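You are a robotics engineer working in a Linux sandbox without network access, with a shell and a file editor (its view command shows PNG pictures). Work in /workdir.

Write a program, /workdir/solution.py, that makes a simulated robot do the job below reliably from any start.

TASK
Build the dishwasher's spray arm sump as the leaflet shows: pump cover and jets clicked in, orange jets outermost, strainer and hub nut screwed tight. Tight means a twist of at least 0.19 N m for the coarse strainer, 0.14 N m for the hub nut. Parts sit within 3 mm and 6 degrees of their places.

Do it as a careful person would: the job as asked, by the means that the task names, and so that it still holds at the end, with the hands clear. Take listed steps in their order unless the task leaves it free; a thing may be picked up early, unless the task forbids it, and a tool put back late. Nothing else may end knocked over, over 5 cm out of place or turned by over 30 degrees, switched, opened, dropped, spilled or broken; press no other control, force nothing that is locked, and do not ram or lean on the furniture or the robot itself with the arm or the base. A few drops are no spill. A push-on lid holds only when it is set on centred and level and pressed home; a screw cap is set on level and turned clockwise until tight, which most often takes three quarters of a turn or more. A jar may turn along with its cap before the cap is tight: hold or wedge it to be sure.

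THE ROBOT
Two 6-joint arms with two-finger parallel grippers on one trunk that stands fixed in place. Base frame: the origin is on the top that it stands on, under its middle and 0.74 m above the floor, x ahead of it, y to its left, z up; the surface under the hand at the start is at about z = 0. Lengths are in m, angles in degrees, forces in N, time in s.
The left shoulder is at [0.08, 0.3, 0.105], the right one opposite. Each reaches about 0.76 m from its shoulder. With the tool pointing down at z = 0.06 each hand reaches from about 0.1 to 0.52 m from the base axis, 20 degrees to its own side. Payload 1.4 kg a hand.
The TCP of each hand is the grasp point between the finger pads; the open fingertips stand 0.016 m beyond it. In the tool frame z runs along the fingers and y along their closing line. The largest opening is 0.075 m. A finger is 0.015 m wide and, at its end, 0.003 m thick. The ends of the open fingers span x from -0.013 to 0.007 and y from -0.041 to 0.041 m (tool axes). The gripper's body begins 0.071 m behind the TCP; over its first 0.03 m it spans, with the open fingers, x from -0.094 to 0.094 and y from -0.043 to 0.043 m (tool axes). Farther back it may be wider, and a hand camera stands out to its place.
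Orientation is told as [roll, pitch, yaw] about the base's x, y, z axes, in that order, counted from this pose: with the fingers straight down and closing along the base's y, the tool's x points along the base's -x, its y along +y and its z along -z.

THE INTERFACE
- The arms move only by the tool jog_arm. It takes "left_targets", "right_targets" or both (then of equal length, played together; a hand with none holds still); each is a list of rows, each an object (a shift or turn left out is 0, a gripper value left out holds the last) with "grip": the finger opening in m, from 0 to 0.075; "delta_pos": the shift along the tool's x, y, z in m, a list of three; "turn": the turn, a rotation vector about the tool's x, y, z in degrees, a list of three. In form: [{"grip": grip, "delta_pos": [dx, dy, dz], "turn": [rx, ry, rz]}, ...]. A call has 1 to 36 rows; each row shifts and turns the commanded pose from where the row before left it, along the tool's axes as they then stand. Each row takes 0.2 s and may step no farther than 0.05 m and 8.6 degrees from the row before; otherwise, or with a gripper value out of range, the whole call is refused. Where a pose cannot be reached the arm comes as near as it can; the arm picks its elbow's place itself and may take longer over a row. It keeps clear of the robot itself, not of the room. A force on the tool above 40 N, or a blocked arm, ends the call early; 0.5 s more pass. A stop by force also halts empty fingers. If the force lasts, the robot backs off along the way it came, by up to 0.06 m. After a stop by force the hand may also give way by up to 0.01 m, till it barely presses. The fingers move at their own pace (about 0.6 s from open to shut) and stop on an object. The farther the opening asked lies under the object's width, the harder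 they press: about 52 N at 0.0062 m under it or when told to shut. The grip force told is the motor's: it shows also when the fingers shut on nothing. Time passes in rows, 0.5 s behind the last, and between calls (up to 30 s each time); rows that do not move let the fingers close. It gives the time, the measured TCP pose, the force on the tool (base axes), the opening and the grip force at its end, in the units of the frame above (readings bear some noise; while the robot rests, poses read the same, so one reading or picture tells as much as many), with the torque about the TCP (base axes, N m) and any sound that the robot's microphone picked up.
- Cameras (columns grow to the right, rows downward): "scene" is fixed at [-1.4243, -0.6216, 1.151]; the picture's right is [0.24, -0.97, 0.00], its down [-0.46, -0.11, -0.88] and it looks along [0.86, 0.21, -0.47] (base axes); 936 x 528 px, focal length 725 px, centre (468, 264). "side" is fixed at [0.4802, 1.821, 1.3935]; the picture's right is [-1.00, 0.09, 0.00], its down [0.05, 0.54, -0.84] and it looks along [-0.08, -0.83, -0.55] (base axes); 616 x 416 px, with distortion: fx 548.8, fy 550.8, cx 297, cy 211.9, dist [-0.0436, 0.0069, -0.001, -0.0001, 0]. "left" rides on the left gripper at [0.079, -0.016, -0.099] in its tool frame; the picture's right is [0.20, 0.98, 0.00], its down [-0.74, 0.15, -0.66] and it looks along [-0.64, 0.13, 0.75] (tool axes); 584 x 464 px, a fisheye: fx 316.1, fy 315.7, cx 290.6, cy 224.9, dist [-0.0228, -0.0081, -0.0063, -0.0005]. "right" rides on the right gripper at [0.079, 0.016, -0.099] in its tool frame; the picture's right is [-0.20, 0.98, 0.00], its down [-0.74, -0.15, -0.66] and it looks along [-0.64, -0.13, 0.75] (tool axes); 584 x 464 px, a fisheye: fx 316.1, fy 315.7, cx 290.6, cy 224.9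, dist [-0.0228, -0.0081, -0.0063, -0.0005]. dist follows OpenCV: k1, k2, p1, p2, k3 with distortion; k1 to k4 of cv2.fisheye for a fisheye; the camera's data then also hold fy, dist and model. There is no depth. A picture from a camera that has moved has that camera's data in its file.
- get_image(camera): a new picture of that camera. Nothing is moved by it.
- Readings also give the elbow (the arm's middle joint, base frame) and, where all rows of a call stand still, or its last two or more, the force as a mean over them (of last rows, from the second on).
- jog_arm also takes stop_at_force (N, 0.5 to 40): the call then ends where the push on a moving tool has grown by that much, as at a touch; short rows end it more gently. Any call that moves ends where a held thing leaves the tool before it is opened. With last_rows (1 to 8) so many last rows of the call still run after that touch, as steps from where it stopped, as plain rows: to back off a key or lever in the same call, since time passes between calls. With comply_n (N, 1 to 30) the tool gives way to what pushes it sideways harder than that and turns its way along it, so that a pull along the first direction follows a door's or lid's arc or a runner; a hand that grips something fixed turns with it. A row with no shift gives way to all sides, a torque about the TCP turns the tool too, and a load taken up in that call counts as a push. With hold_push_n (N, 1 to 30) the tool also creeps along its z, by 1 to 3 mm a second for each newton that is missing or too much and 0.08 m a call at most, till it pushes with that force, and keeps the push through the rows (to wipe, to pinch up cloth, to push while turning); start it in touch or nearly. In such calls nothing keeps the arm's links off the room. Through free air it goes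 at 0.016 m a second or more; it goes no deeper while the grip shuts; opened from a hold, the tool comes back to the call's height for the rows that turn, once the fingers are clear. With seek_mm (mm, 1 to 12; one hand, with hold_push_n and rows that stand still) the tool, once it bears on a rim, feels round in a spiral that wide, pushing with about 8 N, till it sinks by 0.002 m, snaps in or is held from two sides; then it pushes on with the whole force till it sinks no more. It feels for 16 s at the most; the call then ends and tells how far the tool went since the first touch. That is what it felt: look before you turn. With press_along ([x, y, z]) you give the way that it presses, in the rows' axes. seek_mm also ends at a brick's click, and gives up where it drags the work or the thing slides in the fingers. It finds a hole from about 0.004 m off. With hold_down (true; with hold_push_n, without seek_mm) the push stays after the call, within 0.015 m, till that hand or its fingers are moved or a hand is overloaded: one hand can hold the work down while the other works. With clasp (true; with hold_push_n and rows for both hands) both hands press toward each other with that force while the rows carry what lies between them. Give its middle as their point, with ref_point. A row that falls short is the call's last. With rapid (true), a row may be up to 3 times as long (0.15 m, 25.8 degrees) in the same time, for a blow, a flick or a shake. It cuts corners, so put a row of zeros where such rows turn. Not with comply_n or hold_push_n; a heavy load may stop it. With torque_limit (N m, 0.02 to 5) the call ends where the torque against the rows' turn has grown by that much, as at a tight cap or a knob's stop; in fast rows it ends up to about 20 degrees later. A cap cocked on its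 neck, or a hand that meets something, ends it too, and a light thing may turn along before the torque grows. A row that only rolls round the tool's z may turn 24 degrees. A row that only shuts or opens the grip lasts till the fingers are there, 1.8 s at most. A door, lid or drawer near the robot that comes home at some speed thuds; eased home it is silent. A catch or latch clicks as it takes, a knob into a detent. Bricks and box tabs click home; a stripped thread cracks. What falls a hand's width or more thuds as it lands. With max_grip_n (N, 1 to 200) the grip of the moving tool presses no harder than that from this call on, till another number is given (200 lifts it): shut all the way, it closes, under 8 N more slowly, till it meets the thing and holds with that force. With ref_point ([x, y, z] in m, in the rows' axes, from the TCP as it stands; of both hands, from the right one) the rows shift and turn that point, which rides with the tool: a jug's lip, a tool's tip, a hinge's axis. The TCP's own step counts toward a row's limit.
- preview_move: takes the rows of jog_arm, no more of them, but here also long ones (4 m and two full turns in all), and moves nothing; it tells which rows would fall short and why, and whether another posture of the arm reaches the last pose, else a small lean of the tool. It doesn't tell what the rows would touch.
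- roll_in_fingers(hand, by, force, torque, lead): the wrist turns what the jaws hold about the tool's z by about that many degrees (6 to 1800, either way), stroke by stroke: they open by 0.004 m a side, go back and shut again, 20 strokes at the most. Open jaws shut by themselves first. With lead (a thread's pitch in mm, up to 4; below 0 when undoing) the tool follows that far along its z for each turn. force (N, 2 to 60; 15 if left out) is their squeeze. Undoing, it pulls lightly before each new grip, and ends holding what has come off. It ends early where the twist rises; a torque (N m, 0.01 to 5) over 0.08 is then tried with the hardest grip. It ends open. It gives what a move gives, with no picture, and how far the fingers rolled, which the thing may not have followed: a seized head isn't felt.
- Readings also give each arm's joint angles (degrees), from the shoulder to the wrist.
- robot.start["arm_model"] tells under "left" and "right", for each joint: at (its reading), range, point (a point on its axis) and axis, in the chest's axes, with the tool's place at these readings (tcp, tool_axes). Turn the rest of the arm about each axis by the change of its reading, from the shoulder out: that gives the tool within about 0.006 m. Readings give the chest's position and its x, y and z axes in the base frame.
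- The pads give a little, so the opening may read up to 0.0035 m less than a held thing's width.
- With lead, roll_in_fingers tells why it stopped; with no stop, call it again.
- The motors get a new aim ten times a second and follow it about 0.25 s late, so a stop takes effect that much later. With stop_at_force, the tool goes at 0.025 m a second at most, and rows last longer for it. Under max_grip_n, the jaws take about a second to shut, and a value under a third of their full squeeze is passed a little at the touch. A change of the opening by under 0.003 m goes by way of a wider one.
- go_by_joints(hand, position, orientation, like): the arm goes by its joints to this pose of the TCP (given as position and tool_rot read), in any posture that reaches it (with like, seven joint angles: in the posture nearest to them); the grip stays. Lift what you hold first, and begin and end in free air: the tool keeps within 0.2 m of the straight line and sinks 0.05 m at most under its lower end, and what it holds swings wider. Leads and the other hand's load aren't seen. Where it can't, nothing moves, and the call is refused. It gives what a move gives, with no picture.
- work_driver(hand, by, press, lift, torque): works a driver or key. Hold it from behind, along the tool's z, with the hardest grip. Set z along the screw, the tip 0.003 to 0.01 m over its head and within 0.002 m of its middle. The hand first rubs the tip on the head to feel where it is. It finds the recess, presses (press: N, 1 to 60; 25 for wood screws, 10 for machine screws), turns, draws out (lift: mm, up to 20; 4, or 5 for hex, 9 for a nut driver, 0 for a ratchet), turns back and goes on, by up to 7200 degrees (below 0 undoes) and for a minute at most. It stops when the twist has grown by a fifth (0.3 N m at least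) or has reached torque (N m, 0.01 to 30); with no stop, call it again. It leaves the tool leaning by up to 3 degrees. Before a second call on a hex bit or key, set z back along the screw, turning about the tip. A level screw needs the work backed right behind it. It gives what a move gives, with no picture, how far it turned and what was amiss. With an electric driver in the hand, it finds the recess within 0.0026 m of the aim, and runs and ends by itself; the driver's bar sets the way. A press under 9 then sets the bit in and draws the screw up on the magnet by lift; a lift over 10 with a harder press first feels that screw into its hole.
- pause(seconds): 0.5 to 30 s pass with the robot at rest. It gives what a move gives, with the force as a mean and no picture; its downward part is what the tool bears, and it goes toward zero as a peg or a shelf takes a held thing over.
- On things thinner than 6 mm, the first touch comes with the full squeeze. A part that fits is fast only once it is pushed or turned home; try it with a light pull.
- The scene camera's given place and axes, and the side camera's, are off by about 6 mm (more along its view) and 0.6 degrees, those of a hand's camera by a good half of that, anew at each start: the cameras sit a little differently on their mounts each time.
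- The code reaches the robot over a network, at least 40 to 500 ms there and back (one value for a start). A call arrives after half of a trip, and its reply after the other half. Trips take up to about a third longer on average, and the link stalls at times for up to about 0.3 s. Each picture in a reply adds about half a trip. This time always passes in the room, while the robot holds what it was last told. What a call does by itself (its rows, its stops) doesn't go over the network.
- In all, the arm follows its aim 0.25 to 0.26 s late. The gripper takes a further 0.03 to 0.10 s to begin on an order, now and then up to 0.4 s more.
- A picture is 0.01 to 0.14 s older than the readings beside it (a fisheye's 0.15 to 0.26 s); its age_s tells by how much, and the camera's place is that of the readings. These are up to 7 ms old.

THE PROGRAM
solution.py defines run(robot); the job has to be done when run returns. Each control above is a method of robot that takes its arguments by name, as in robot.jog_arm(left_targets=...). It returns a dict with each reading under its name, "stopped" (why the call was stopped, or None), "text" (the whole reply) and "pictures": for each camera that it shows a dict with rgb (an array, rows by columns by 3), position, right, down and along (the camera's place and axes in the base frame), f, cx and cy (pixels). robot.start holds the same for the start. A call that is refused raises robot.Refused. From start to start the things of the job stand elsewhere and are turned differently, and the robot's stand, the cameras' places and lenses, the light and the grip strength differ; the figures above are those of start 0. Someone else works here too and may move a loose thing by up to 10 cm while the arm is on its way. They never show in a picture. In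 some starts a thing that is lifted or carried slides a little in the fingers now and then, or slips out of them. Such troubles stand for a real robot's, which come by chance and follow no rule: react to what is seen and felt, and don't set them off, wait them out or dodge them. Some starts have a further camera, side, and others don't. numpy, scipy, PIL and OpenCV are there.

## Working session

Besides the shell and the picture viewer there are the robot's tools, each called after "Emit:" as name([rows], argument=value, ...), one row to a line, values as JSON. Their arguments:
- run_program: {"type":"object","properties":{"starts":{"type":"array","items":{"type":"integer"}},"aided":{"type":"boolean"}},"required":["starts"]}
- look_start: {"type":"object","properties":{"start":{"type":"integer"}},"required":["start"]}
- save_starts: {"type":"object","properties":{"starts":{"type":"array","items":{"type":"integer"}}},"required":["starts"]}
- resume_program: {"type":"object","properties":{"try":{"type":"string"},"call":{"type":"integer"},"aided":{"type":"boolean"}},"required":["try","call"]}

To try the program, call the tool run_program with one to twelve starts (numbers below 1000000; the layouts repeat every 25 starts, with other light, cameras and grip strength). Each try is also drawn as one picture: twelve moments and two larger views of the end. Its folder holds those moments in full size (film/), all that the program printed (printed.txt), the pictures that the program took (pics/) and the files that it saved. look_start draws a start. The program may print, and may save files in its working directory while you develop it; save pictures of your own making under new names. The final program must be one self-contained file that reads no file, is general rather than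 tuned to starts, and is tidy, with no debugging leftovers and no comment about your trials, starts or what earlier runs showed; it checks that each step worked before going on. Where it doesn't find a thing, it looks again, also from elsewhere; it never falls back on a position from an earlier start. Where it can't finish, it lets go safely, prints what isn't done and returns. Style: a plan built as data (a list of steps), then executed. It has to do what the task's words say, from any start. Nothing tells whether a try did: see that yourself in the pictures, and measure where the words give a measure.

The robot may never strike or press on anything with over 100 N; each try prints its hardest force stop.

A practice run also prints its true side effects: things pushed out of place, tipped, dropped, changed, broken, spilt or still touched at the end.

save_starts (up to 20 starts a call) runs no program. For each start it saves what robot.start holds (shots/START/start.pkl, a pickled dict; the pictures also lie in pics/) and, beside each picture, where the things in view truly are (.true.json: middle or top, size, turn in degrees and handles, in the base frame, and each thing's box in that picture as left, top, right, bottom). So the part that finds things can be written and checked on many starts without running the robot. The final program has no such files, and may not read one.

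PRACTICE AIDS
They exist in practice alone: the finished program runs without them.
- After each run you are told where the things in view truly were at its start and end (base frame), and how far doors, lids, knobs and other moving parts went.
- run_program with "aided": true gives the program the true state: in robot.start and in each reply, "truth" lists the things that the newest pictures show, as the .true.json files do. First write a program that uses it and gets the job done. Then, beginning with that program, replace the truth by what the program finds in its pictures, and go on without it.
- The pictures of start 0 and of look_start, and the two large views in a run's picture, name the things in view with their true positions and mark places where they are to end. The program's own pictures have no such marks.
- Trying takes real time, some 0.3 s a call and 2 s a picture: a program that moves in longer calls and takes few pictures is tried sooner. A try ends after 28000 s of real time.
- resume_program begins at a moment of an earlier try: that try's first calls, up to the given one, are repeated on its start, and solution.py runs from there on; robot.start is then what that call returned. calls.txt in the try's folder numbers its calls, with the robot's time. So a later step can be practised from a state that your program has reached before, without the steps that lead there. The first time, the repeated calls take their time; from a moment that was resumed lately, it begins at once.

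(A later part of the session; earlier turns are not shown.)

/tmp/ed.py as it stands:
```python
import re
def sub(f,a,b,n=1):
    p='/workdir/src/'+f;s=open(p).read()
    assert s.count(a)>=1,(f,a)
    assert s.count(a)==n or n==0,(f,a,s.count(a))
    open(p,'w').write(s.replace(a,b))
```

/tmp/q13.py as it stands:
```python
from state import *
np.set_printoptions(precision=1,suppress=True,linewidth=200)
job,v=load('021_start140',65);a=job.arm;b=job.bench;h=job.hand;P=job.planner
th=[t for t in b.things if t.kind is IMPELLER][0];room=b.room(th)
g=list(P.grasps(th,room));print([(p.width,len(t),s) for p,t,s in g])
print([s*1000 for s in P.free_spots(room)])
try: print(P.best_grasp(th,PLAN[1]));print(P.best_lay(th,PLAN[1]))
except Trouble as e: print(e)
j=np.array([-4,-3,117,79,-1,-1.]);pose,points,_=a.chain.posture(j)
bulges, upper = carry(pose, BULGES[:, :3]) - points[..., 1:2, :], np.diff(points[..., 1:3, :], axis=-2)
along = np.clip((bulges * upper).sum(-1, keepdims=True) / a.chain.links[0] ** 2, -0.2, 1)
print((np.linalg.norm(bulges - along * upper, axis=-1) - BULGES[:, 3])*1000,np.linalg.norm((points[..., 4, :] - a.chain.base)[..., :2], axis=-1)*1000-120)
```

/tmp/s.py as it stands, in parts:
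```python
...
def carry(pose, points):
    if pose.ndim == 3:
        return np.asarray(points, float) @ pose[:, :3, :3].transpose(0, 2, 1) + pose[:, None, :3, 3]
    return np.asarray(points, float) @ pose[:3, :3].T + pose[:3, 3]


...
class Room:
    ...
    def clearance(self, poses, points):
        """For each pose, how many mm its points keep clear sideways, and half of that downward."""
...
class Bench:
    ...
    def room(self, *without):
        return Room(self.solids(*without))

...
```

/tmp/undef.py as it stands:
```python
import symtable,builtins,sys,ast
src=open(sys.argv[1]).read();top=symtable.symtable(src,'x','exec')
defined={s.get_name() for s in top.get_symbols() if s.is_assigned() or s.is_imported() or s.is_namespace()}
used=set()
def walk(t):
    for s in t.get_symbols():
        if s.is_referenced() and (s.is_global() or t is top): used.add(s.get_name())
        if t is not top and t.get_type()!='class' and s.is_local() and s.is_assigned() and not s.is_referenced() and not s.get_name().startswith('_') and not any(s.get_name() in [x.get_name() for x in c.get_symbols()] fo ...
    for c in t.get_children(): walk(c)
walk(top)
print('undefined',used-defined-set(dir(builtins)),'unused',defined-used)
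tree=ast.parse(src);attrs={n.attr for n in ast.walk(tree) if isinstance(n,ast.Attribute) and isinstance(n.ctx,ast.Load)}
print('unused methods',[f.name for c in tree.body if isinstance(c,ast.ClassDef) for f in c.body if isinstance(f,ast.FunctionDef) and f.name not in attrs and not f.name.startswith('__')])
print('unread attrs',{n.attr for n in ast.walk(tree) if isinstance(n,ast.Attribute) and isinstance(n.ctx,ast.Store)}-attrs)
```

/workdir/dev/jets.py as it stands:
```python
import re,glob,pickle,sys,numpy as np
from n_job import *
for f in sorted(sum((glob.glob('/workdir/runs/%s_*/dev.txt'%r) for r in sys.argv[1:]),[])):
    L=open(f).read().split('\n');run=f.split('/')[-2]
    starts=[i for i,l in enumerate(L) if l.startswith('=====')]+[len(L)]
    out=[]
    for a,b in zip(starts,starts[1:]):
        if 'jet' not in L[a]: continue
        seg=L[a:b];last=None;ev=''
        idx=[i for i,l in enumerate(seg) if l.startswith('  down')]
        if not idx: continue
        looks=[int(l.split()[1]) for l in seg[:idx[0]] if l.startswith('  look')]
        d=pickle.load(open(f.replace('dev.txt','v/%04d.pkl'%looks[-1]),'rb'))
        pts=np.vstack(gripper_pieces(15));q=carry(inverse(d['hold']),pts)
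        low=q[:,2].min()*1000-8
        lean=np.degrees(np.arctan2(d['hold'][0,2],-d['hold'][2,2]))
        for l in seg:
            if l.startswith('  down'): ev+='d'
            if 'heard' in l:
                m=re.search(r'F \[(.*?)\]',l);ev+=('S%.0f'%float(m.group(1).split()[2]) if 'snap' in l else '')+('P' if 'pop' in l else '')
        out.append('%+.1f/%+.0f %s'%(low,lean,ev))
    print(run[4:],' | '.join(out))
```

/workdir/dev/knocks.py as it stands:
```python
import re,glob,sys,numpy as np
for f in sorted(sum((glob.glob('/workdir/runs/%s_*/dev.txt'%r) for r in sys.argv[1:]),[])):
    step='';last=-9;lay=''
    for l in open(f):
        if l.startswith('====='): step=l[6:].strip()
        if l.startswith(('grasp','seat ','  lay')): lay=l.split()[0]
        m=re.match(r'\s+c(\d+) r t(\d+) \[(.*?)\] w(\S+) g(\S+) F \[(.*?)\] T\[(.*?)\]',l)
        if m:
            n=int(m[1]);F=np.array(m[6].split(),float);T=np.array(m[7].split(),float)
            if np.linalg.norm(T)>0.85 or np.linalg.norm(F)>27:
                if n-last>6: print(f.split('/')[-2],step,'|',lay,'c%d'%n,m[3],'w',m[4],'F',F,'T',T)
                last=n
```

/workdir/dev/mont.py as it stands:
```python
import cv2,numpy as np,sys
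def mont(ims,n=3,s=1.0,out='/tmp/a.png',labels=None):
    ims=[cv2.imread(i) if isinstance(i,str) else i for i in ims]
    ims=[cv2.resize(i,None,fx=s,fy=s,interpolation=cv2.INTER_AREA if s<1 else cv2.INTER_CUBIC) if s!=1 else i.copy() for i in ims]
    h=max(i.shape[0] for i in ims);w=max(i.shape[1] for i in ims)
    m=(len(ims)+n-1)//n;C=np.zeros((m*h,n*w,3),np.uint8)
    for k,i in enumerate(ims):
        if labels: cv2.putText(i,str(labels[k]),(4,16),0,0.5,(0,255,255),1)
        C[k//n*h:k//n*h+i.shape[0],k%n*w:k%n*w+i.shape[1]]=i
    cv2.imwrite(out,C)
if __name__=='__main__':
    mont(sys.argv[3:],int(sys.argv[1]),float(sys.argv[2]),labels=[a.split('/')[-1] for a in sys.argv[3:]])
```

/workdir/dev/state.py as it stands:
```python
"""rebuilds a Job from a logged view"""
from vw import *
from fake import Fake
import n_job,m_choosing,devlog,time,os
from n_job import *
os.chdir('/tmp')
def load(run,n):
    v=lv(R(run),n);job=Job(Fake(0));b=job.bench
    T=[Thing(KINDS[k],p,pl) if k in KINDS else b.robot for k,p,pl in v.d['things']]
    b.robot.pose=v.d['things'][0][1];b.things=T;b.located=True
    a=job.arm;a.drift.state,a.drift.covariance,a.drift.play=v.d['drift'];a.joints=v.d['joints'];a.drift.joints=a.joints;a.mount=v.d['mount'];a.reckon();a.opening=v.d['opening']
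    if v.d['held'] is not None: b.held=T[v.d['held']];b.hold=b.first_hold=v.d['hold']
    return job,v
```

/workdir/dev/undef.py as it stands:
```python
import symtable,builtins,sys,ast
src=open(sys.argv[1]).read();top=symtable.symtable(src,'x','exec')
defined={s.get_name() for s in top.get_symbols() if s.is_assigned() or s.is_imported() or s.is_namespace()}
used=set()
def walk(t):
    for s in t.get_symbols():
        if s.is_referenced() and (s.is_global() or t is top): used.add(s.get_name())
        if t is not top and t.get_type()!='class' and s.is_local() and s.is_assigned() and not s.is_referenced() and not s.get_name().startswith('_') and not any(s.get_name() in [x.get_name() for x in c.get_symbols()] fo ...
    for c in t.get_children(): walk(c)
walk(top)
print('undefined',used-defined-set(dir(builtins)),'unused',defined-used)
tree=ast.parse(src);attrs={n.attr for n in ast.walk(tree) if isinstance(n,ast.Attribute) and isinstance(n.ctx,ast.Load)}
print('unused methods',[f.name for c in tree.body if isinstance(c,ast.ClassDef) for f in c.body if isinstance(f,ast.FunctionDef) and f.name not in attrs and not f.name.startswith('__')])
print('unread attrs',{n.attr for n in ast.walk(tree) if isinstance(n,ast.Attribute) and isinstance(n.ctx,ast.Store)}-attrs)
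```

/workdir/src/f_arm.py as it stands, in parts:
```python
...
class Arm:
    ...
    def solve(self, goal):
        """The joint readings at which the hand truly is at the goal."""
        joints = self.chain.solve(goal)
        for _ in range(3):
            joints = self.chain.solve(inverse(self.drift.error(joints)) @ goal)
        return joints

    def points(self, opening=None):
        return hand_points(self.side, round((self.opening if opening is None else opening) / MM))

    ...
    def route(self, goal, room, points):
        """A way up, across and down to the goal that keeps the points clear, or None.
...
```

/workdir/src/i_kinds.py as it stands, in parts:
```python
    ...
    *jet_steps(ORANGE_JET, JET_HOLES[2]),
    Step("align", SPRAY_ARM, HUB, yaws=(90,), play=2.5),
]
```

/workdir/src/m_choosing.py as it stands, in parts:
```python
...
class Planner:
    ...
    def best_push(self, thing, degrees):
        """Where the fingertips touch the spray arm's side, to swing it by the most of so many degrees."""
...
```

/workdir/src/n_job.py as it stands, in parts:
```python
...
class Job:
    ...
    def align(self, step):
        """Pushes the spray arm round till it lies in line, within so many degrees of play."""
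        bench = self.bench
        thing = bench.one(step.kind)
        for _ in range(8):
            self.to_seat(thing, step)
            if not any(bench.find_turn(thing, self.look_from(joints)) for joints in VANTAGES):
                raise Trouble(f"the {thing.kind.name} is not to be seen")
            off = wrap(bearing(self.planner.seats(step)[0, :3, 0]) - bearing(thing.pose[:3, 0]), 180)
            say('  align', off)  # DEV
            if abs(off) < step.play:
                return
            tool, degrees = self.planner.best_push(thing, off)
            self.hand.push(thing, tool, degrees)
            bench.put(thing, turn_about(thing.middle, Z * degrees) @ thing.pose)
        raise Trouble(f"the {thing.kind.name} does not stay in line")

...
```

```bash
cd /workdir; grep -n "fine filter" runs/021_start143/dev.txt | cut -c1-200 | head; grep -A1 "find fine filter" runs/021_start143/dev.txt | cut -c1-200; sed -n 79,83p runs/021_start143/calls.txt | cut -c1-300; cat > /tmp/q14.py <<'E'
from state import *
np.set_printoptions(precision=0,suppress=True,linewidth=200)
job,v=load('021_start143',80);a=job.arm;b=job.bench;b.pinch=COVER.pinches[0]
_,v2=load('021_start143',82)
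for t in v.d['truth']+v2.d['truth']:
    if 'filter' in t['name']: print(t['name'],t['centre'],t['tilt'])
goal=v2.d['tool']
pts=np.vstack([a.points(),carry(b.hold,np.vstack(COVER.pieces))]);room=b.room()
path=a.route(goal,room,pts)
for p in path:
    s=p@b.hold;print(p[:3,3]*1000,'cover',s[:3,3]*1000,'low',carry(s,COVER.corners)[:,2].min()*1000//1,a.chain.solve(p),room.clearance(p[None],pts))
E
dev/py /tmp/q14.py; python3 dev/knocks.py 021; dev/py jets.py 021 | tail -30
```

```text
43:   spot fine filter 0.31 [472.5 -372.5 0.0] 0
47:  find fine filter [71.9 470.3 472.3 -372.0 49.3 1.8]
246:  unmoved? fine filter 0.08 6.66 [472.3 -372.0 49.3]
247:TROUBLE the fine filter has been moved 
314:  confirm fine filter 0.03 22 [-1.0 -0.2 -0.0]
325:   spot fine filter 0.35 [380.0 -400.0 0.0] 0
329:  find fine filter [76.1 658.5 379.0 -398.5 50.3 0.2]
496:===== insert fine filter 0
498:grasp fine filter width 56.10 tool z [9.0 -33.4 -93.8] joints [-14.1 8.9 89.4 71.6 -17.6 -59.4]
501:  sight fine filter 0.69 193 by [-0.1 -0.2 -0.8] [-0.0 0.1 -0.0] at [378.9 -398.7 49.5] TRUE [390.0 -391.0 49.0] tilt 0 yaw -85.0 err [-11.0 -7.5 1.3]
  find fine filter [71.9 470.3 472.3 -372.0 49.3 1.8]
    TRUE [481.0 -360.0 49.0] tilt 0 yaw -90.0 err [-8.7 -12.0 0.3]
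--
  find fine filter [76.1 658.5 379.0 -398.5 50.3 0.2]
    TRUE [390.0 -391.0 49.0] tilt 0 yaw -86.0 err [-11.0 -7.5 1.3]
79 125.6 s jog_arm
80 125.7 s get_image
81 130.4 s jog_arm
82 130.4 s get_image
83 134.5 s jog_arm
fine filter [0.39, -0.391, 0.049] 0
fine filter [0.39, -0.391, 0.049] 0
[ 463. -567.   67.] cover [ 464. -568.   42.] low 40.0 [-40.  46.  40.  90.   4. -95.] [9]
[ 462. -567.   97.] cover [ 464. -568.   72.] low 68.0 [-40.  41.  42.  89.   4. -95.] [20]
[ 461. -566.  127.] cover [ 465. -569.  102.] low 96.0 [-40.  37.  43.  88.   4. -95.] [20]
[ 460. -565.  156.] cover [ 465. -569.  132.] low 125.0 [-40.  33.  43.  88.   4. -95.] [20]
[ 460. -565.  156.] cover [ 465. -569.  132.] low 125.0 [-40.  33.  43.  88.   4. -95.] [20]
[ 470. -533.  157.] cover [ 474. -537.  133.] low 126.0 [-36.  32.  45.  88.   4. -94.] [20]
[ 476. -501.  158.] cover [ 481. -504.  134.] low 127.0 [-33.  30.  47.  89.   4. -94.] [20]
[ 480. -469.  159.] cover [ 485. -471.  135.] low 128.0 [-29.  29.  49.  89.   4. -94.] [20]
[ 482. -437.  159.] cover [ 486. -439.  135.] low 129.0 [-25.  27.  51.  90.   5. -94.] [20]
[ 481. -406.  160.] cover [ 485. -407.  136.] low 130.0 [-22.  26.  53.  90.   5. -94.] [20]
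[ 478. -375.  160.] cover [ 482. -376.  136.] low 131.0 [-18.  24.  55.  91.   5. -94.] [20]
[ 472. -345.  161.] cover [ 476. -346.  136.] low 132.0 [-14.  23.  57.  91.   5. -94.] [20]
[ 465. -316.  161.] cover [ 468. -316.  136.] low 132.0 [-11.  21.  59.  92.   5. -93.] [20]
[ 455. -289.  161.] cover [ 458. -288.  136.] low 133.0 [ -7.  20.  61.  92.   5. -93.] [20]
[ 444. -262.  161.] cover [ 446. -262.  136.] low 133.0 [ -3.  18.  63.  93.   6. -93.] [20]
[ 430. -237.  161.] cover [ 432. -236.  136.] low 133.0 [  0.  17.  65.  93.   6. -93.] [20]
[ 430. -237.  161.] cover [ 432. -236.  136.] low 133.0 [  0.  17.  65.  93.   6. -93.] [20]
[ 431. -237.  141.] cover [ 432. -236.  116.] low 115.0 [  0.  20.  64.  94.   6. -93.] [20]
[ 432. -237.  121.] cover [ 431. -236.   96.] low 95.0 [  0.  22.  66.  92.   6. -93.] [20]
[ 432. -237.  101.] cover [ 431. -236.   76.] low 75.0 [  0.  22.  71.  88.   6. -93.] [20]
021_start129 screw coarse strainer 0 | grasp c332 419.8 -82.3 110.7 w 41.2 F [-1.  -5.4  0.7] T [0.42 0.01 0.87]
021_start133 screw coarse strainer 0 | grasp c338 421.6 -94.1 111.9 w 41.1 F [-5.7 -7.7 -2.2] T [ 0.59 -0.24  0.81]
021_start135 screw coarse strainer 0 | grasp c208 306.9 57.2 73.1 w 54.8 F [-1.7  1.1  9.2] T [-0.21  1.71  0.44]
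021_start139 screw coarse strainer 0 | grasp c262 408.9 -84.4 109.6 w 41.2 F [-5.6 -6.5 -0.2] T [ 0.43 -0.21  0.74]
021_start141 screw coarse strainer 0 | grasp c334 413.3 -86.4 110.1 w 11.7 F [-4.8 -6.  -0.5] T [0.21 0.16 0.82]
021_start141 screw hub nut 0 | grasp c592 451.8 -165.6 154.1 w 30.7 F [-2.7 -6.4 -0.3] T [0.19 0.03 0.95]
021_start143 screw coarse strainer 1 | grasp c360 418.7 -103.0 109.7 w 41.1 F [ 7.5 -0.8  2. ] T [0.12 0.37 0.86]
021_start145 screw coarse strainer 0 | seat c295 412.0 -84.2 113.9 w 41.0 F [-3.5 -2.1 -3.2] T [-0.76  0.46  0.11]
start129 +4.7/-20 S3d | +4.9/-25 S5d | +4.6/-20 dS4 | +5.4/-30 dS2 | +4.9/-20 dS4 | +1.8/-29 dS23
start133 +3.6/-25 dS5 | +4.5/-20 S5d | +4.5/-25 dS8 | +5.2/-20 dS13 | +3.4/-30 S5d | +2.7/-20 dS4
start135 +4.3/-20 dS6 | +4.4/-25 dS5 | +4.7/-20 dS6 | +4.3/-25 dS14 | +3.3/-20 dS3 | +4.8/-30 S4d
start138 
start139 +2.5/-20 S6d | +3.8/-25 dS5 | +2.1/-20 dS7 | +3.6/-25 dS8 | +3.3/-20 dS7 | +2.7/-30 ddS20
start140 
start141 +3.3/-20 dS7 | +3.6/-25 dS4 | +3.4/-20 dS7 | +4.6/-25 dS12 | +5.4/-21 dS2 | +4.8/-31 dS6
start142 
start143 +4.6/-21 S5d | +5.2/-26 dS4 | +2.7/-21 dS7 | +3.6/-25 dS5 | +4.9/-20 dS10 | +2.9/-30 dS2
start145 +1.6/-20 S6d | +3.8/-25 dS7 | +3.4/-20 dS4 | +3.0/-24 dS4 | +3.3/-19 dS4 | +2.8/-30 dS4
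start176 +3.0/-20 S6d | +2.3/-25 dS6 | +2.1/-20 dS6 | +2.2/-25 dS3 | +3.1/-20 dS4 | +2.4/-30 S-0d
start197 +3.5/-20 S7d | +3.4/-26 dS4 | +3.4/-19 dS6 | +4.2/-24 dS6 | +2.6/-20 dS4 | +3.8/-30 ddS3
```

```bash
cd /workdir; grep -n " c208 " runs/021_start135/dev.txt | cut -c1-50; M=1 W=190 dev/lg 021_start135 "===== screw coarse" "c214 " | cut -c1-200; echo -----; W=200 dev/ar 021_start143 3 8 22
```

```text
506:    c208 r t344 [306.9 57.2 73.1] w54.8 g36 F 
===== screw coarse strainer 0
 lay 230.18 True [317.5 55 51.8] axis [20.8 0 97.8]
grasp coarse strainer width 55.40 tool z [53.1 -0.8 -84.8] joints [-46.2 43.3 56.2 56.8 22.2 -40.1]
 c191 r t313 [457.7 -603.4 121.1] w74.7 g0 F [5.3 -8.8 2.1] 
 look 192 0.99 21 moved [0 0 0] [0 0 0] 
 sight coarse strainer 0.73 91 by [2.4 -2.2 -2.2] [-0.5 -0.4 0.9] at [482.8 -594.8 28.8] TRUE [491 -589 26] tilt 83 yaw -164 err [-10.6 -3.6 5]
 c193 r t316 [466.2 -608 66] w74.7 g0 F [1.5 -0.8 1.6] 
 look 194 0.98 17 moved [0 0 0] [0 0 0] 
 sight coarse strainer 0.70 90 by [-1.2 -1.7 -2] [0.6 0.8 -0.1] at [481.6 -596.4 26.8] TRUE [491 -589 26] tilt 83 yaw -164 err [-8.2 -5.8 2.8]
 miss [0.1 0.4 -12.2 1 1.5 0.3]
 c195 r t318 [467.6 -607.1 56.1] w74.7 g0 F [-1.9 2 1.1] 
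 miss [-1.1 -0.5 -2.2 0.7 1.2 0.1]
 c196 r t320 [475.3 -608 45.9] w74.7 g0 F [-7.2 6.9 -1.6] 
 look 197 0.95 16 moved [0 0 0] [0 0 0] 
 sight coarse strainer 0.67 86 by [0.3 -1 -1.7] [0.6 0.4 0.3] at [481.9 -597.4 25.1] TRUE [491 -589 26] tilt 83 yaw -164 err [-9.4 -7.4 0.8]
 miss [1.3 -1 -9 0.5 1 -0.1]
 c198 r t322 [476.6 -609.2 37.8] w74.7 g0 F [-6.7 6.4 0.1] 
 miss [0.1 0.3 -0.7 0.1 0.5 -0.1]
 c199 r t324 [477.1 -609.5 36.9] w54.8 g36 F [-6.6 6.8 -0.3] {'max_grip_n': 40} 
 c200 r t326 [477.4 -609.2 49.4] w54.8 g36 F [-3.3 1.8 -2.2] 
 hold 0.62 62 0.77 72 centre [0.9 0 10.6] turn [0.1 0.1 -0.1]
 look 201 0.98 16 moved [0 0 0] [0 0 0] TRUE [491 -589 37] tilt 83 yaw -165 err [-8.9 -7.6 0.8]
 c202 r t334 [308.6 56 263.1] w54.8 g36 F [1 6.5 3.7] 
 c203 r t337 [307 54 94.7] w54.8 g36 F [-0.1 0 2.7] 
 SLID 12 [-1.3 0.4 -3.6] [0.1 6.8 0.8]
 hold 0.83 79 0.83 79 centre [-1.2 -0.1 12] turn [0 0 0]
 look 204 0.61 125 moved [-1.1 0.2 -2.4] [-0.2 -0 0] TRUE [319 58 78] tilt 18 yaw -66 err [-6.4 -2.9 0.2]
 c205 r t340 [311.5 54.3 74.6] w54.8 g36 F [-0.4 1.2 2.1] 
 hold 0.83 78 0.83 78 centre [-1.2 -0.1 11.9] turn [0 -0 0.1]
 look 206 0.56 117 moved [0.8 -1 -0.8] [0.1 0 -0.1] TRUE [328 57 61] tilt 10 yaw -66 err [-6.7 -2.5 0.3]
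 c207 r t342 [308.4 55.3 72.1] w54.8 g36 F [-0.2 -0.3 2.4] 
 c208 r t344 [306.9 57.2 73.1] w54.8 g36 F [-1.7 1.1 9.2] 
 c209 r t345 [307 57.3 73.5] w54.8 g36 F [-0.4 -0.7 5.8] 
 c210 r t347 [307.2 57.7 74.2] w74.4 g0 F [0.2 -0.5 0.5] {'max_grip_n': 200} 
 c211 r t349 [277.5 58.1 76.5] w74.4 g0 F [2.7 0.4 -3.2] 
 c212 r t351 [276.8 57.5 116.4] w74.4 g0 F [2.3 -0.3 -3] 
 look 213 0.58 121 moved [-1 0.1 -0.9] [-0.1 -0.1 -0] 
 c214 r t353 [274.7 56.5 187] w74.4 g0 F [0.7 -0.7 -3.5] 
-----
===== screw coarse strainer 0
grasp coarse strainer width 11.20 tool z [13.7 31.5 -93.9] joints [-8.7 18.9 77.4 78.4 19.4 75.4]
 c242 r t394 [424.3 -349.1 173.1] w24.3 g0 F [6.4 -0.8 3.1] 
 look 243 0.71 463 moved [1.6 -2.9 -1.1] [0.1 0.1 -0.4] 
 sight coarse strainer 0.25 36 by [-3.6 -11.3 -0.7] [-0 -0 -0.1] at [424 -348.7 47.5] TRUE [435 -327 49] tilt 0 yaw 69 err [-7.4 -10.4 -0.8]
TROUBLE the coarse strainer is not where it was 
===== screw coarse strainer 1
 c244 r t401 [347.9 -189.5 247.2] w24.3 g0 F [3.1 -1.1 3.9] 
 look 245 0.78 645 moved [0.9 0.2 1.1] [-0.1 -0.4 0.2] 
 sump True 0.68 312 [431 -168.9 0.2] -2.91
 c246 r t403 [336.4 -150.8 245.3] w24.3 g0 F [0.7 -0.4 2.2] 
 look 247 0.68 288 moved [0.2 0.2 -0.4] [0.1 0.2 -0.1] 
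 c248 r t405 [261.8 -56.6 243.5] w24.3 g0 F [3.8 1.1 2] 
 look 249 0.70 177 moved [-0.4 -0 0.4] [-0 0.1 -0] 
 c250 r t406 [153.4 -0.4 242.4] w24.3 g0 F [1.6 0.7 0.4] 
 look 251 0.74 116 moved [-0.6 1 0.9] [0.3 0 0.2] 
 c252 r t410 [371.4 -263.6 242.6] w24.3 g0 F [-3.6 0.7 -3.9] 
 look 253 0.66 264 moved [0 0.1 1.2] [0.1 -0.2 -0.1] 
 c254 r t412 [362.2 -385.8 244.4] w24.3 g0 F [2 -0.5 1.5] 
 look 255 0.70 154 moved [-0.2 0.4 -0.5] [0.1 0.2 0] 
 c256 r t414 [308.3 -490.8 244.2] w24.3 g0 F [2.2 -2.3 3.2] 
 look 257 0.58 85 moved [-0.1 0.5 -0.1] [0.1 0 0] 
 c258 r t415 [219.4 -569.9 244.6] w24.3 g0 F [1 -3.4 2.8] 
 look 259 0.81 47 moved [-0.3 0.7 -0.8] [0.2 0.1 0] 
 c260 r t417 [107.4 -610.9 241.7] w24.3 g0 F [-0.4 -4.4 3] 
```

```bash
cd /workdir; W=200 dev/ar 021_start176 1 30 3; echo; W=200 dev/ar 021_start129 2 22 24
```

```text
 c262 r t458 [291.5 66.3 98.4] w54.2 g40 F [-0.5 0.2 1.5] 
 hold 0.64 63 0.64 62 centre [1.2 0.1 10.6] turn [-0 0.1 0]
 look 263 0.58 74 moved [-0.9 0.8 -0.8] [0.3 0.2 -0] TRUE [303 65 78] tilt 2 yaw 125 err [-4.6 1.9 1.7]
 c264 r t460 [297 69.9 73.3] w54.2 g40 F [-0.6 -1 2.2] 
 hold 0.64 63 0.65 63 centre [1.3 0.1 10.5] turn [-0 0.1 0]
 look 265 0.61 65 moved [-0.5 1.3 -0.5] [0.2 0.1 0.1] TRUE [310 67 54] tilt 2 yaw 125 err [-4.6 2.3 1.1]
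 c266 r t463 [296.8 67.7 68.7] w54.2 g40 F [-0.7 2.7 1.8] 
 c267 r t464 [297.9 68.5 68.2] w54.2 g40 F [-0.2 1.3 1.5] 
 c268 r t465 [297.9 68.6 68.3] w54.2 g39 F [0.3 -4.5 -0.1] 
 c269 r t467 [298.1 68.4 68.4] w74.2 g0 F [-0.1 0.1 0.3] {'max_grip_n': 200} 
 c270 r t469 [281.7 72.1 89.1] w74.2 g0 F [1.4 -3.2 -2.3] 
 c271 r t471 [280.9 72.3 123.5] w74.2 g0 F [0.3 0.7 -3] 
 look 272 0.65 217 moved [1.4 0.1 1.6] [0.6 -0.1 -0.2] 
 c273 r t474 [281.4 73.9 199] w74.2 g0 F [-0.4 0.3 -3.1] 
 look 274 0.76 326 moved [0.7 -0.9 -1.9] [-0.4 0.1 -0.1] 
 find coarse strainer [80.1 201 306.9 66.1 54.2 3.2]
 TRUE [312 63 49] tilt 0 yaw 125 err [-5.1 3.1 5.2]
grasp coarse strainer width 41.20 tool z [24.7 23.8 -93.9] joints [55.5 27.8 64.3 68.2 -3.9 -20.1]
 c275 r t484 [294.8 52.5 175] w58.3 g0 F [0.1 0.8 -2.3] 
 look 276 0.71 220 moved [-1 1.7 0.6] [0.3 0 0.2] 
 sight coarse strainer 0.70 105 by [0.6 -1.1 -3.5] [-1.3 -1.6 0.2] at [307.5 64.9 50.7] TRUE [312 63 49] tilt 0 yaw 125 err [-5.1 3.1 5.2]
 c277 r t486 [299.3 56.8 106] w58.3 g0 F [4.9 6.8 1.1] 
 look 278 0.70 173 moved [-1.4 0.4 -1.5] [-0.3 0.1 0.3] 
 sight coarse strainer 0.07 10 by [-1.7 -1.7 -1] [-0 0 0.1] at [305.7 63.3 49.7] TRUE [365 73 49] tilt 0 yaw 125 err [-57.5 -8.1 1.7]
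TROUBLE the coarse strainer is not where it was 
===== screw coarse strainer 1
 c279 r t493 [355 -193.6 244.3] w58.3 g0 F [5.2 0.5 2.7] 
 look 280 0.69 526 moved [0 1.1 0.3] [0 -0 0.2] 

===== insert thrust washer 0
grasp thrust washer width 32.20 tool z [23.7 2.2 -97.1] joints [-45.6 0.6 108 62.6 10.6 44.6]
 c337 r t579 [241.3 -490.5 135.9] w48 g0 F [3.4 -3.5 2.5] 
 look 338 0.76 466 moved [0.4 -0.1 -0.2] [0.3 -0.1 0.1] 
 sight thrust washer 0.74 67 by [0.3 0.1 -0.6] [-0 -0 -0] at [250.8 -490.9 30.2] TRUE [263 -498 28] tilt 0 yaw -90 err [-12.5 7 2.8]
 c339 r t581 [244.4 -493.5 65] w48 g0 F [-0.3 -1.8 1.7] 
 look 340 0.69 303 moved [0 -0.3 0.1] [0.1 0.2 -0] 
 sight thrust washer 0.79 70 by [0.3 0.4 -0.5] [-0 -0 0] at [251.2 -490.6 29.7] TRUE [263 -498 28] tilt 0 yaw -90 err [-12.2 7.1 2.2]
 c341 r t583 [243.2 -492.8 58.2] w48 g0 F [-0.6 -1 2.5] 
 c342 r t585 [246.4 -491 47.3] w48 g0 F [-0.9 -0.4 2.5] 
 look 343 0.69 296 moved [-0 -0.1 0.2] [0.1 0.2 -0.1] 
 sight thrust washer 0.80 70 by [-0.1 -0.2 -0.4] [-0.1 -0 0] at [251.1 -490.7 29.3] TRUE [263 -498 28] tilt 0 yaw -90 err [-11.8 7.4 1.7]
 c344 r t587 [248.1 -490.8 41] w48 g0 F [-0.6 -0.1 1.7] 
 c345 r t589 [249.2 -491.3 40.8] w31.1 g16 F [-0.8 -0.9 2.9] {'max_grip_n': 20} 
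 c346 r t590 [249 -490.7 51.8] w31.1 g16 F [-0.1 0.3 -3.8] 
 hold 0.58 42 0.60 44 centre [0.6 0.2 11] turn [0.2 -0.3 -0.1]
 look 347 0.69 137 moved [-0.2 -0.1 0.1] [-0.1 -0.2 0] TRUE [262 -497 40] tilt 1 yaw -90 err [-11.7 6.9 1]
TROUBLE the thrust washer cannot be set in as it is held 
===== insert thrust washer 1
 c348 r t597 [354.7 -191.7 243.3] w31.1 g16 F [0.3 -1.4 1.7] 
 hold 0.38 28 0.39 30 centre [0.4 0.2 11.6] turn [-0 -0 -0]
 look 349 0.68 310 moved [-0.8 0.5 1.1] [-0.3 -0.5 0.7] TRUE [356 -189 235] tilt 39 yaw -173 err [1.3 3.1 0.4]
 sump True 0.66 308 [433.6 -159.9 -0.1] -2.64
seat 51.23 joints [18.8 32.3 48.4 85.1 -1.5 -6.1]
 c350 r t602 [461.4 -160.6 186.4] w31.1 g16 F [-7.1 -2.8 -4.7] 
 hold 0.35 26 0.33 23 centre [0.4 0.3 11.5] turn [0 -0 -0]
 look 351 0.68 235 moved [-0.8 0.2 0.4] [0 0.1 -0.2] TRUE [461 -158 176] tilt 5 yaw -79 err [2.5 -1.4 -0.3]
 seat off [-2.5 2.1 62.3] [2.4 -3.6 -1.7]
 c352 r t604 [462 -163.2 176.5] w31.1 g16 F [-9 -2.6 -5.2] 
 c353 r t606 [464 -161.8 166.8] w31.1 g16 F [-0.7 -0.9 0.2] 
 hold 0.40 29 0.49 37 centre [0.3 0.3 11.6] turn [0.1 0 -0]
 look 354 0.65 214 moved [0.1 -0.3 0.2] [-0 -0 -0.1] TRUE [464 -159 156] tilt 2 yaw -78 err [2.7 -2.3 -0.1]
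 seat off [0.6 0.1 42.6] [-0.1 -0.5 -0.1]
 c355 r t608 [463.9 -162 161.3] w31.1 g16 F [-1.2 -1.2 -0.2] 
```

```bash
cd /workdir; dev/py vw.py 021_start143 243 243 z; cp /tmp/a.png /tmp/b.png; dev/py vw.py 021_start143 243 241 ; grep -A1 "find coarse\|confirm coarse" runs/021_start143/dev.txt | cut -c1-200
```

```text
  find coarse strainer [72.6 287.4 462.6 -471.4 49.4 0.5]
    TRUE [478.0 -460.0 49.0] tilt 0 yaw -90.0 err [-15.4 -11.4 0.4]
--
  confirm coarse strainer 0.03 11 [1.2 -0.1 0.6]
  confirm hub nut 0.97 226 [0.3 -0.5 -0.2]
--
  find coarse strainer [67.9 267.6 427.6 -337.4 48.2 0.4]
    TRUE [436.0 -327.0 49.0] tilt 0 yaw 69.0 err [-8.4 -10.4 -0.8]
--
  confirm coarse strainer 0.66 199 [-0.1 0.0 0.5]
  option 11.20 27 18 56.77 56.25
```

View /tmp/b.png

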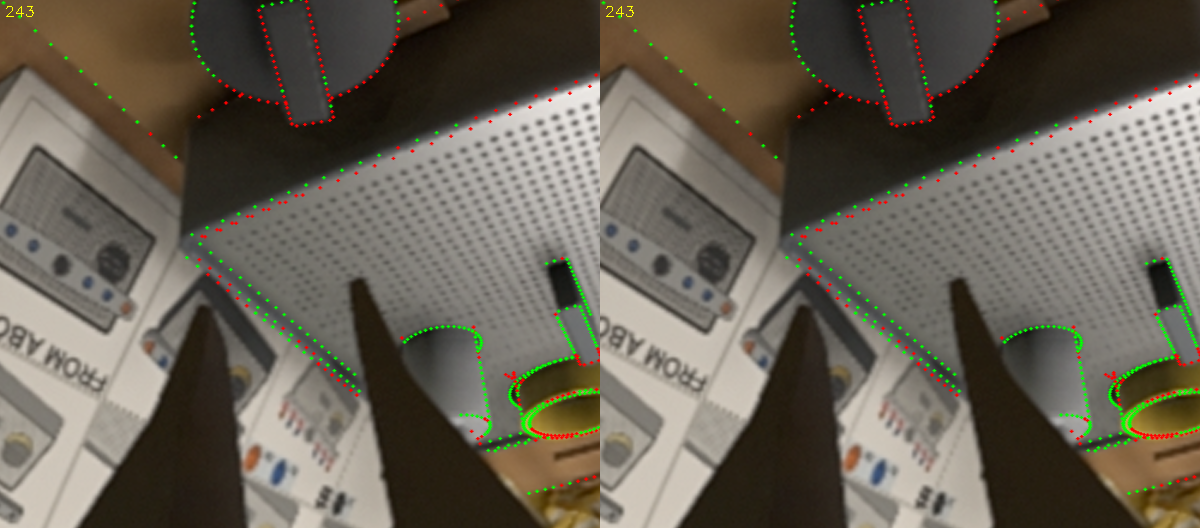

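```bash
cd /workdir; for r in runs/021_start*; do echo -n "$(basename $r): "; grep -E "^===== align|^  align " $r/dev.txt | sed 's/===== align.*/|/; s/  align //' | xargs; grep "^  turn " $r/dev.txt | tail -1 | cut -c1-140; grep "^  sump " $r/dev.txt | tail -1; done; python3 - <<'E'
import pickle,glob
d=pickle.load(open(sorted(glob.glob('/workdir/runs/021_start145/v/*.pkl'))[-1],'rb'))
for t in d['truth']: print(t)
E
```

```text
021_start129: | 39.95 0.15 | 0.29 | 2.08 | 1.69
  turn 0.68 127 85.86 TRUE [462.0 -159.0 124.0] tilt 0 yaw 89.0 err [4.2 -2.4 -0.4]
  sump True 0.66 308 [433.6 -159.9 -0.1] -2.64
021_start133: | -69.91 -0.57 | 0.64 | 2.66 | 4.93 1.97
  turn 0.65 142 -95.15 TRUE [462.0 -159.0 124.0] tilt 0 yaw -92.0 err [0.8 -12.7 -0.4]
  sump False 0.84 658 [436.9 -159.7 2.2] -1.94
021_start135: | -59.27 -0.06 | 2.11 | 1.10 | 4.18 2.70 2.23
  turn 0.62 122 87.44 TRUE [462.0 -161.0 125.0] tilt 0 yaw 88.0 err [-5.3 -5.2 -1.4]
  sump False 0.80 626 [442.9 -158.6 8.0] 1.36
021_start138: 
  sump False 0.16 53 [515.3 -86.7 -1.0] -6.39
021_start139: | 39.66 -0.22 | -2.63 | -7.83 -0.37 | 2.55 2.29
  turn 0.67 147 87.78 TRUE [463.0 -161.0 124.0] tilt 0 yaw 88.0 err [-7.2 1.3 -0.4]
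  sump False 0.82 638 [435.4 -157.9 -0.3] 2.10
021_start140: 
  sump True 0.75 535 [431.2 -167.0 -0.0] -2.80
021_start141: | 33.96 -0.29 | 1.50 | 5.34 | 10.80 1.55
  turn 0.66 150 87.54 TRUE [463.0 -160.0 124.0] tilt 0 yaw -92.0 err [-3.7 -4.1 -0.4]
  sump False 0.80 629 [433.6 -162.4 -2.8] 0.69
021_start142: 
  sump False 0.83 641 [416.1 -163.5 -15.0] -2.43
021_start143: | 30.79 0.14 | -4.38 | -6.17 | -5.49 -0.72
  turn 0.70 159 87.85 TRUE [462.0 -160.0 124.0] tilt 0 yaw 91.0 err [1.7 -10.7 -0.4]
  sump True 0.68 312 [431.0 -168.9 0.2] -2.91
021_start145: | -36.07 -0.11 | -4.24 | 0.22 | 0.47
  turn 0.69 129 90.40 TRUE [462.0 -160.0 124.0] tilt 0 yaw 90.0 err [-4.1 1.8 -0.4]
  sump False 0.83 661 [432.9 -158.2 -0.5] -0.03
021_start176: | -18.46 1.80 | -0.18 | 3.95 | 7.30 1.69
  turn 0.68 146 87.90 TRUE [463.0 -160.0 124.0] tilt 0 yaw -92.0 err [-5.0 0.0 -0.4]
  sump True 0.62 317 [425.2 -160.0 0.2] -0.28
021_start197: | 34.58 -0.12 | -1.73 | -2.53 | 3.57 1.61
  turn 0.65 142 88.98 TRUE [463.0 -160.0 124.0] tilt 0 yaw 88.0 err [-4.8 3.6 -0.4]
  sump True 0.80 567 [425.7 -156.8 -0.1] 0.57
{'name': 'check valve', 'centre': [0.39, -0.162, 0.045], 'size': [0.02, 0.02, 0.029], 'yaw': -76.0, 'tilt': 0, 'foot_top_z': [0.03, 0.059]}
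{'name': 'steel screen', 'centre': [0.43, -0.16, 0.081], 'size': [0.238, 0.148, 0.025], 'yaw': -90.0, 'tilt': 0, 'foot_top_z': [0.068, 0.093]}
{'name': 'fine filter', 'centre': [0.42, -0.086, 0.057], 'size': [0.056, 0.056, 0.062], 'yaw': -78.0, 'tilt': 0, 'foot_top_z': [0.026, 0.088]}
{'name': 'thrust washer', 'centre': [0.463, -0.159, 0.114], 'size': [0.032, 0.032, 0.004], 'yaw': -57.0, 'tilt': 0, 'foot_top_z': [0.112, 0.116]}
{'name': 'new spray arm', 'centre': [0.462, -0.16, 0.124], 'size': [0.3, 0.044, 0.016], 'yaw': 90.0, 'tilt': 0, 'foot_top_z': [0.116, 0.132]}
{'name': 'pump cover', 'centre': [0.435, -0.227, 0.042], 'size': [0.055, 0.055, 0.028], 'yaw': 174.0, 'tilt': 0, 'foot_top_z': [0.028, 0.057]}
{'name': 'coarse strainer', 'centre': [0.421, -0.085, 0.079], 'size': [0.056, 0.056, 0.061], 'yaw': 165.0, 'tilt': 0, 'foot_top_z': [0.049, 0.11]}
{'name': 'hub nut', 'centre': [0.463, -0.16, 0.144], 'size': [0.032, 0.032, 0.022], 'yaw': -129.0, 'tilt': 0, 'foot_top_z': [0.133, 0.155]}
{'name': 'drive jet', 'centre': [0.463, -0.028, 0.136], 'size': [0.016, 0.016, 0.022], 'yaw': 18.0, 'tilt': 0, 'foot_top_z': [0.125, 0.147]}
{'name': 'wash jet', 'centre': [0.462, -0.252, 0.135], 'size': [0.016, 0.016, 0.022], 'yaw': -56.0, 'tilt': 0, 'foot_top_z': [0.124, 0.146]}
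{'name': 'wash jet', 'centre': [0.463, -0.108, 0.135], 'size': [0.016, 0.016, 0.022], 'yaw': -74.0, 'tilt': 0, 'foot_top_z': [0.124, 0.146]}
{'name': 'wash jet', 'centre': [0.463, -0.068, 0.136], 'size': [0.016, 0.016, 0.022], 'yaw': -115.0, 'tilt': 0, 'foot_top_z': [0.125, 0.147]}
{'name': 'wash jet', 'centre': [0.462, -0.212, 0.135], 'size': [0.016, 0.016, 0.022], 'yaw': 26.0, 'tilt': 0, 'foot_top_z': [0.124, 0.146]}
{'name': 'drive jet', 'centre': [0.462, -0.292, 0.135], 'size': [0.016, 0.016, 0.022], 'yaw': -28.0, 'tilt': 0, 'foot_top_z': [0.124, 0.146]}
{'name': 'dishwasher sump', 'centre': [0.431, -0.16, 0.083], 'size': [0.25, 0.16, 0.129], 'yaw': -90.0, 'tilt': 0, 'foot_top_z': [0.018, 0.147]}
{'name': 'sump board', 'centre': [0.373, -0.14, 0.017], 'size': [0.77, 0.3, 0.034], 'yaw': -90.0, 'tilt': 0, 'foot_top_z': [0.0, 0.035]}
```

```bash
cd /workdir; M=1 W=170 dev/lg 021_start135 "  align 4.18" "  align 2.23" | cut -c1-170 | head -60
```

```text
 align 4.18
 c859 r t1513 [404.1 -281 150.1] w10.6 g0 F [-1 1.4 3] 
 look 860 0.73 209 moved [0.5 -0 0.5] [0.2 0.1 -0] 
 sight spray arm 0.56 55 by [0.4 -1.3 -0.3] [0 -0 0.2] at [457.1 -167.5 123.3] TRUE [462 -160 125] tilt 0 yaw 86 err [-5.3 -6.2 -1.4]
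 c861 r t1516 [408.1 -282.1 130] w10.6 g0 F [0.4 0.9 3.7] 
 miss [-1.7 -1.3 0.3 -0.2 -0 0.2]
 c862 r t1518 [421.7 -287.8 125.9] w10.6 g0 F [-5.1 2.7 -1.5] 
 miss [1.7 -1.7 4.4 -0.2 0.3 -0.3]
 c863 r t1520 [422.8 -288.6 131.9] w10.6 g0 F [-4.4 3 -1] 
 miss [0.6 -0.9 -1.6 -0.3 -0 -0.2]
 c864 r t1521 [416.6 -286.8 131.6] w10.6 g0 F [5.9 -2.8 1.5] 
 c865 r t1524 [353.9 -193.5 245.7] w10.6 g0 F [4.1 -1 2.7] 
 look 866 0.65 183 moved [0.1 -1.1 0.2] [-0 0.2 -0.2] 
 turn 0.61 120 86.97 TRUE [462 -160 125] tilt 0 yaw 88 err [-5.3 -6.2 -1.4]
 align 2.70
 c867 r t1528 [409.7 -282.8 147.7] w10.6 g0 F [0.3 -0.1 1.7] 
 look 868 0.77 203 moved [-0.1 0.5 0.1] [0.1 0.1 0.1] 
 sight spray arm 0.55 53 by [0.6 -1.2 -0.2] [0.1 -0 0.1] at [457.3 -167.5 123.4] TRUE [462 -160 125] tilt 0 yaw 88 err [-5.3 -6.2 -1.4]
 c869 r t1531 [409.1 -282.8 130.6] w10.6 g0 F [0.2 0.9 1.5] 
 miss [0.2 -1.7 -0.2 0.1 0.2 -0.4]
 c870 r t1532 [423.7 -288.7 130.7] w10.6 g0 F [-5 2.1 -2] 
 miss [-0.4 -0.6 -0.3 -0.2 0 0.3]
 c871 r t1534 [415.4 -287 129.9] w10.6 g0 F [5.1 -2.5 1.6] 
 c872 r t1537 [353.8 -193.7 248.6] w10.6 g0 F [1.7 -0.7 1] 
 look 873 0.64 180 moved [0.1 -0.9 0.2] [0 0.2 -0.2] 
 turn 0.62 122 87.44 TRUE [462 -161 125] tilt 0 yaw 88 err [-5.3 -5.2 -1.4]
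 align 2.23
```

```bash
cd /workdir; cat > /tmp/e2.py <<'E'
from ed import sub
sub('n_job.py','''        """Pushes the spray arm round till it lies in line, within so many degrees of play."""
        bench = self.bench
        thing = bench.one(step.kind)
        for _ in range(8):
''','''        """Pushes the spray arm round till it lies in line, within so many degrees of play.
        What one push has fallen short by is added to the next."""
        bench = self.bench
        thing, degrees, extra = bench.one(step.kind), 0, 0
        for attempt in range(8):
''')
sub('n_job.py','''            if abs(off) < step.play:
                return
            tool, degrees = self.planner.best_push(thing, off)
''','''            if abs(off) < step.play + attempt / 3:
                return
            extra = extra + off if off * degrees > 0 and abs(extra + off) < 4 else 0
            tool, degrees = self.planner.best_push(thing, off + extra)
''')
sub('i_kinds.py','yaws=(90,), play=2.5)','yaws=(90,), play=1.2)')
E
cd /tmp && python3 e2.py; cd /workdir; dev/py /tmp/sm.py | tail -3; dev/build /tmp/sol.py; python3 dev/undef.py /tmp/sol.py | grep -v "unused local"; dev/py /tmp/q13.py | head -3; cat solution.py; cat dev/build
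```

```text
insert the check valve: the sump is nowhere to be seen
Not done: insert the check valve; insert the impeller; click the pump cover; insert the steel screen; insert the fine filter; screw the coarse strainer; insert the thrust washer; insert the spray arm; screw the hub nut; align the spray arm; click the blue jet; click the blue jet; align the spray arm; click the blue jet; click the blue jet; align the spray arm; click the orange jet; click the orange jet; align the spray arm
2290 lines; longest 119
undefined set() unused {'run'}
unused methods ['click', 'screw', 'align']
unread attrs set()
[(0.014, 1, array([22.9]))]
[array([ 130., -110.,    0.]), array([332.5,  45. ,  18. ]), array([ 387.5, -422.5,   18. ]), array([162.5, -25. ,   0. ])]
None
import sys;sys.path.insert(0,'/workdir/dev')
from t5 import run
#!/usr/bin/env python3
"""build [out]: concatenates src into one file"""
import re,sys,glob
text=''
for k in 'abcdehfgijklmn':
    part=''.join(l for l in open(glob.glob('/workdir/src/%s_*.py'%k)[0]) if not l.rstrip().endswith('# DEV'))
    text+=part.strip('\n')+'\n\n\n'
text=re.sub(r'\n{4,}','\n\n\n',text).rstrip('\n')+'\n'
open(sys.argv[1] if len(sys.argv)>1 else '/workdir/solution.py','w').write(text)
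print(text.count('\n'),'lines; longest',max(map(len,text.split('\n'))))
```

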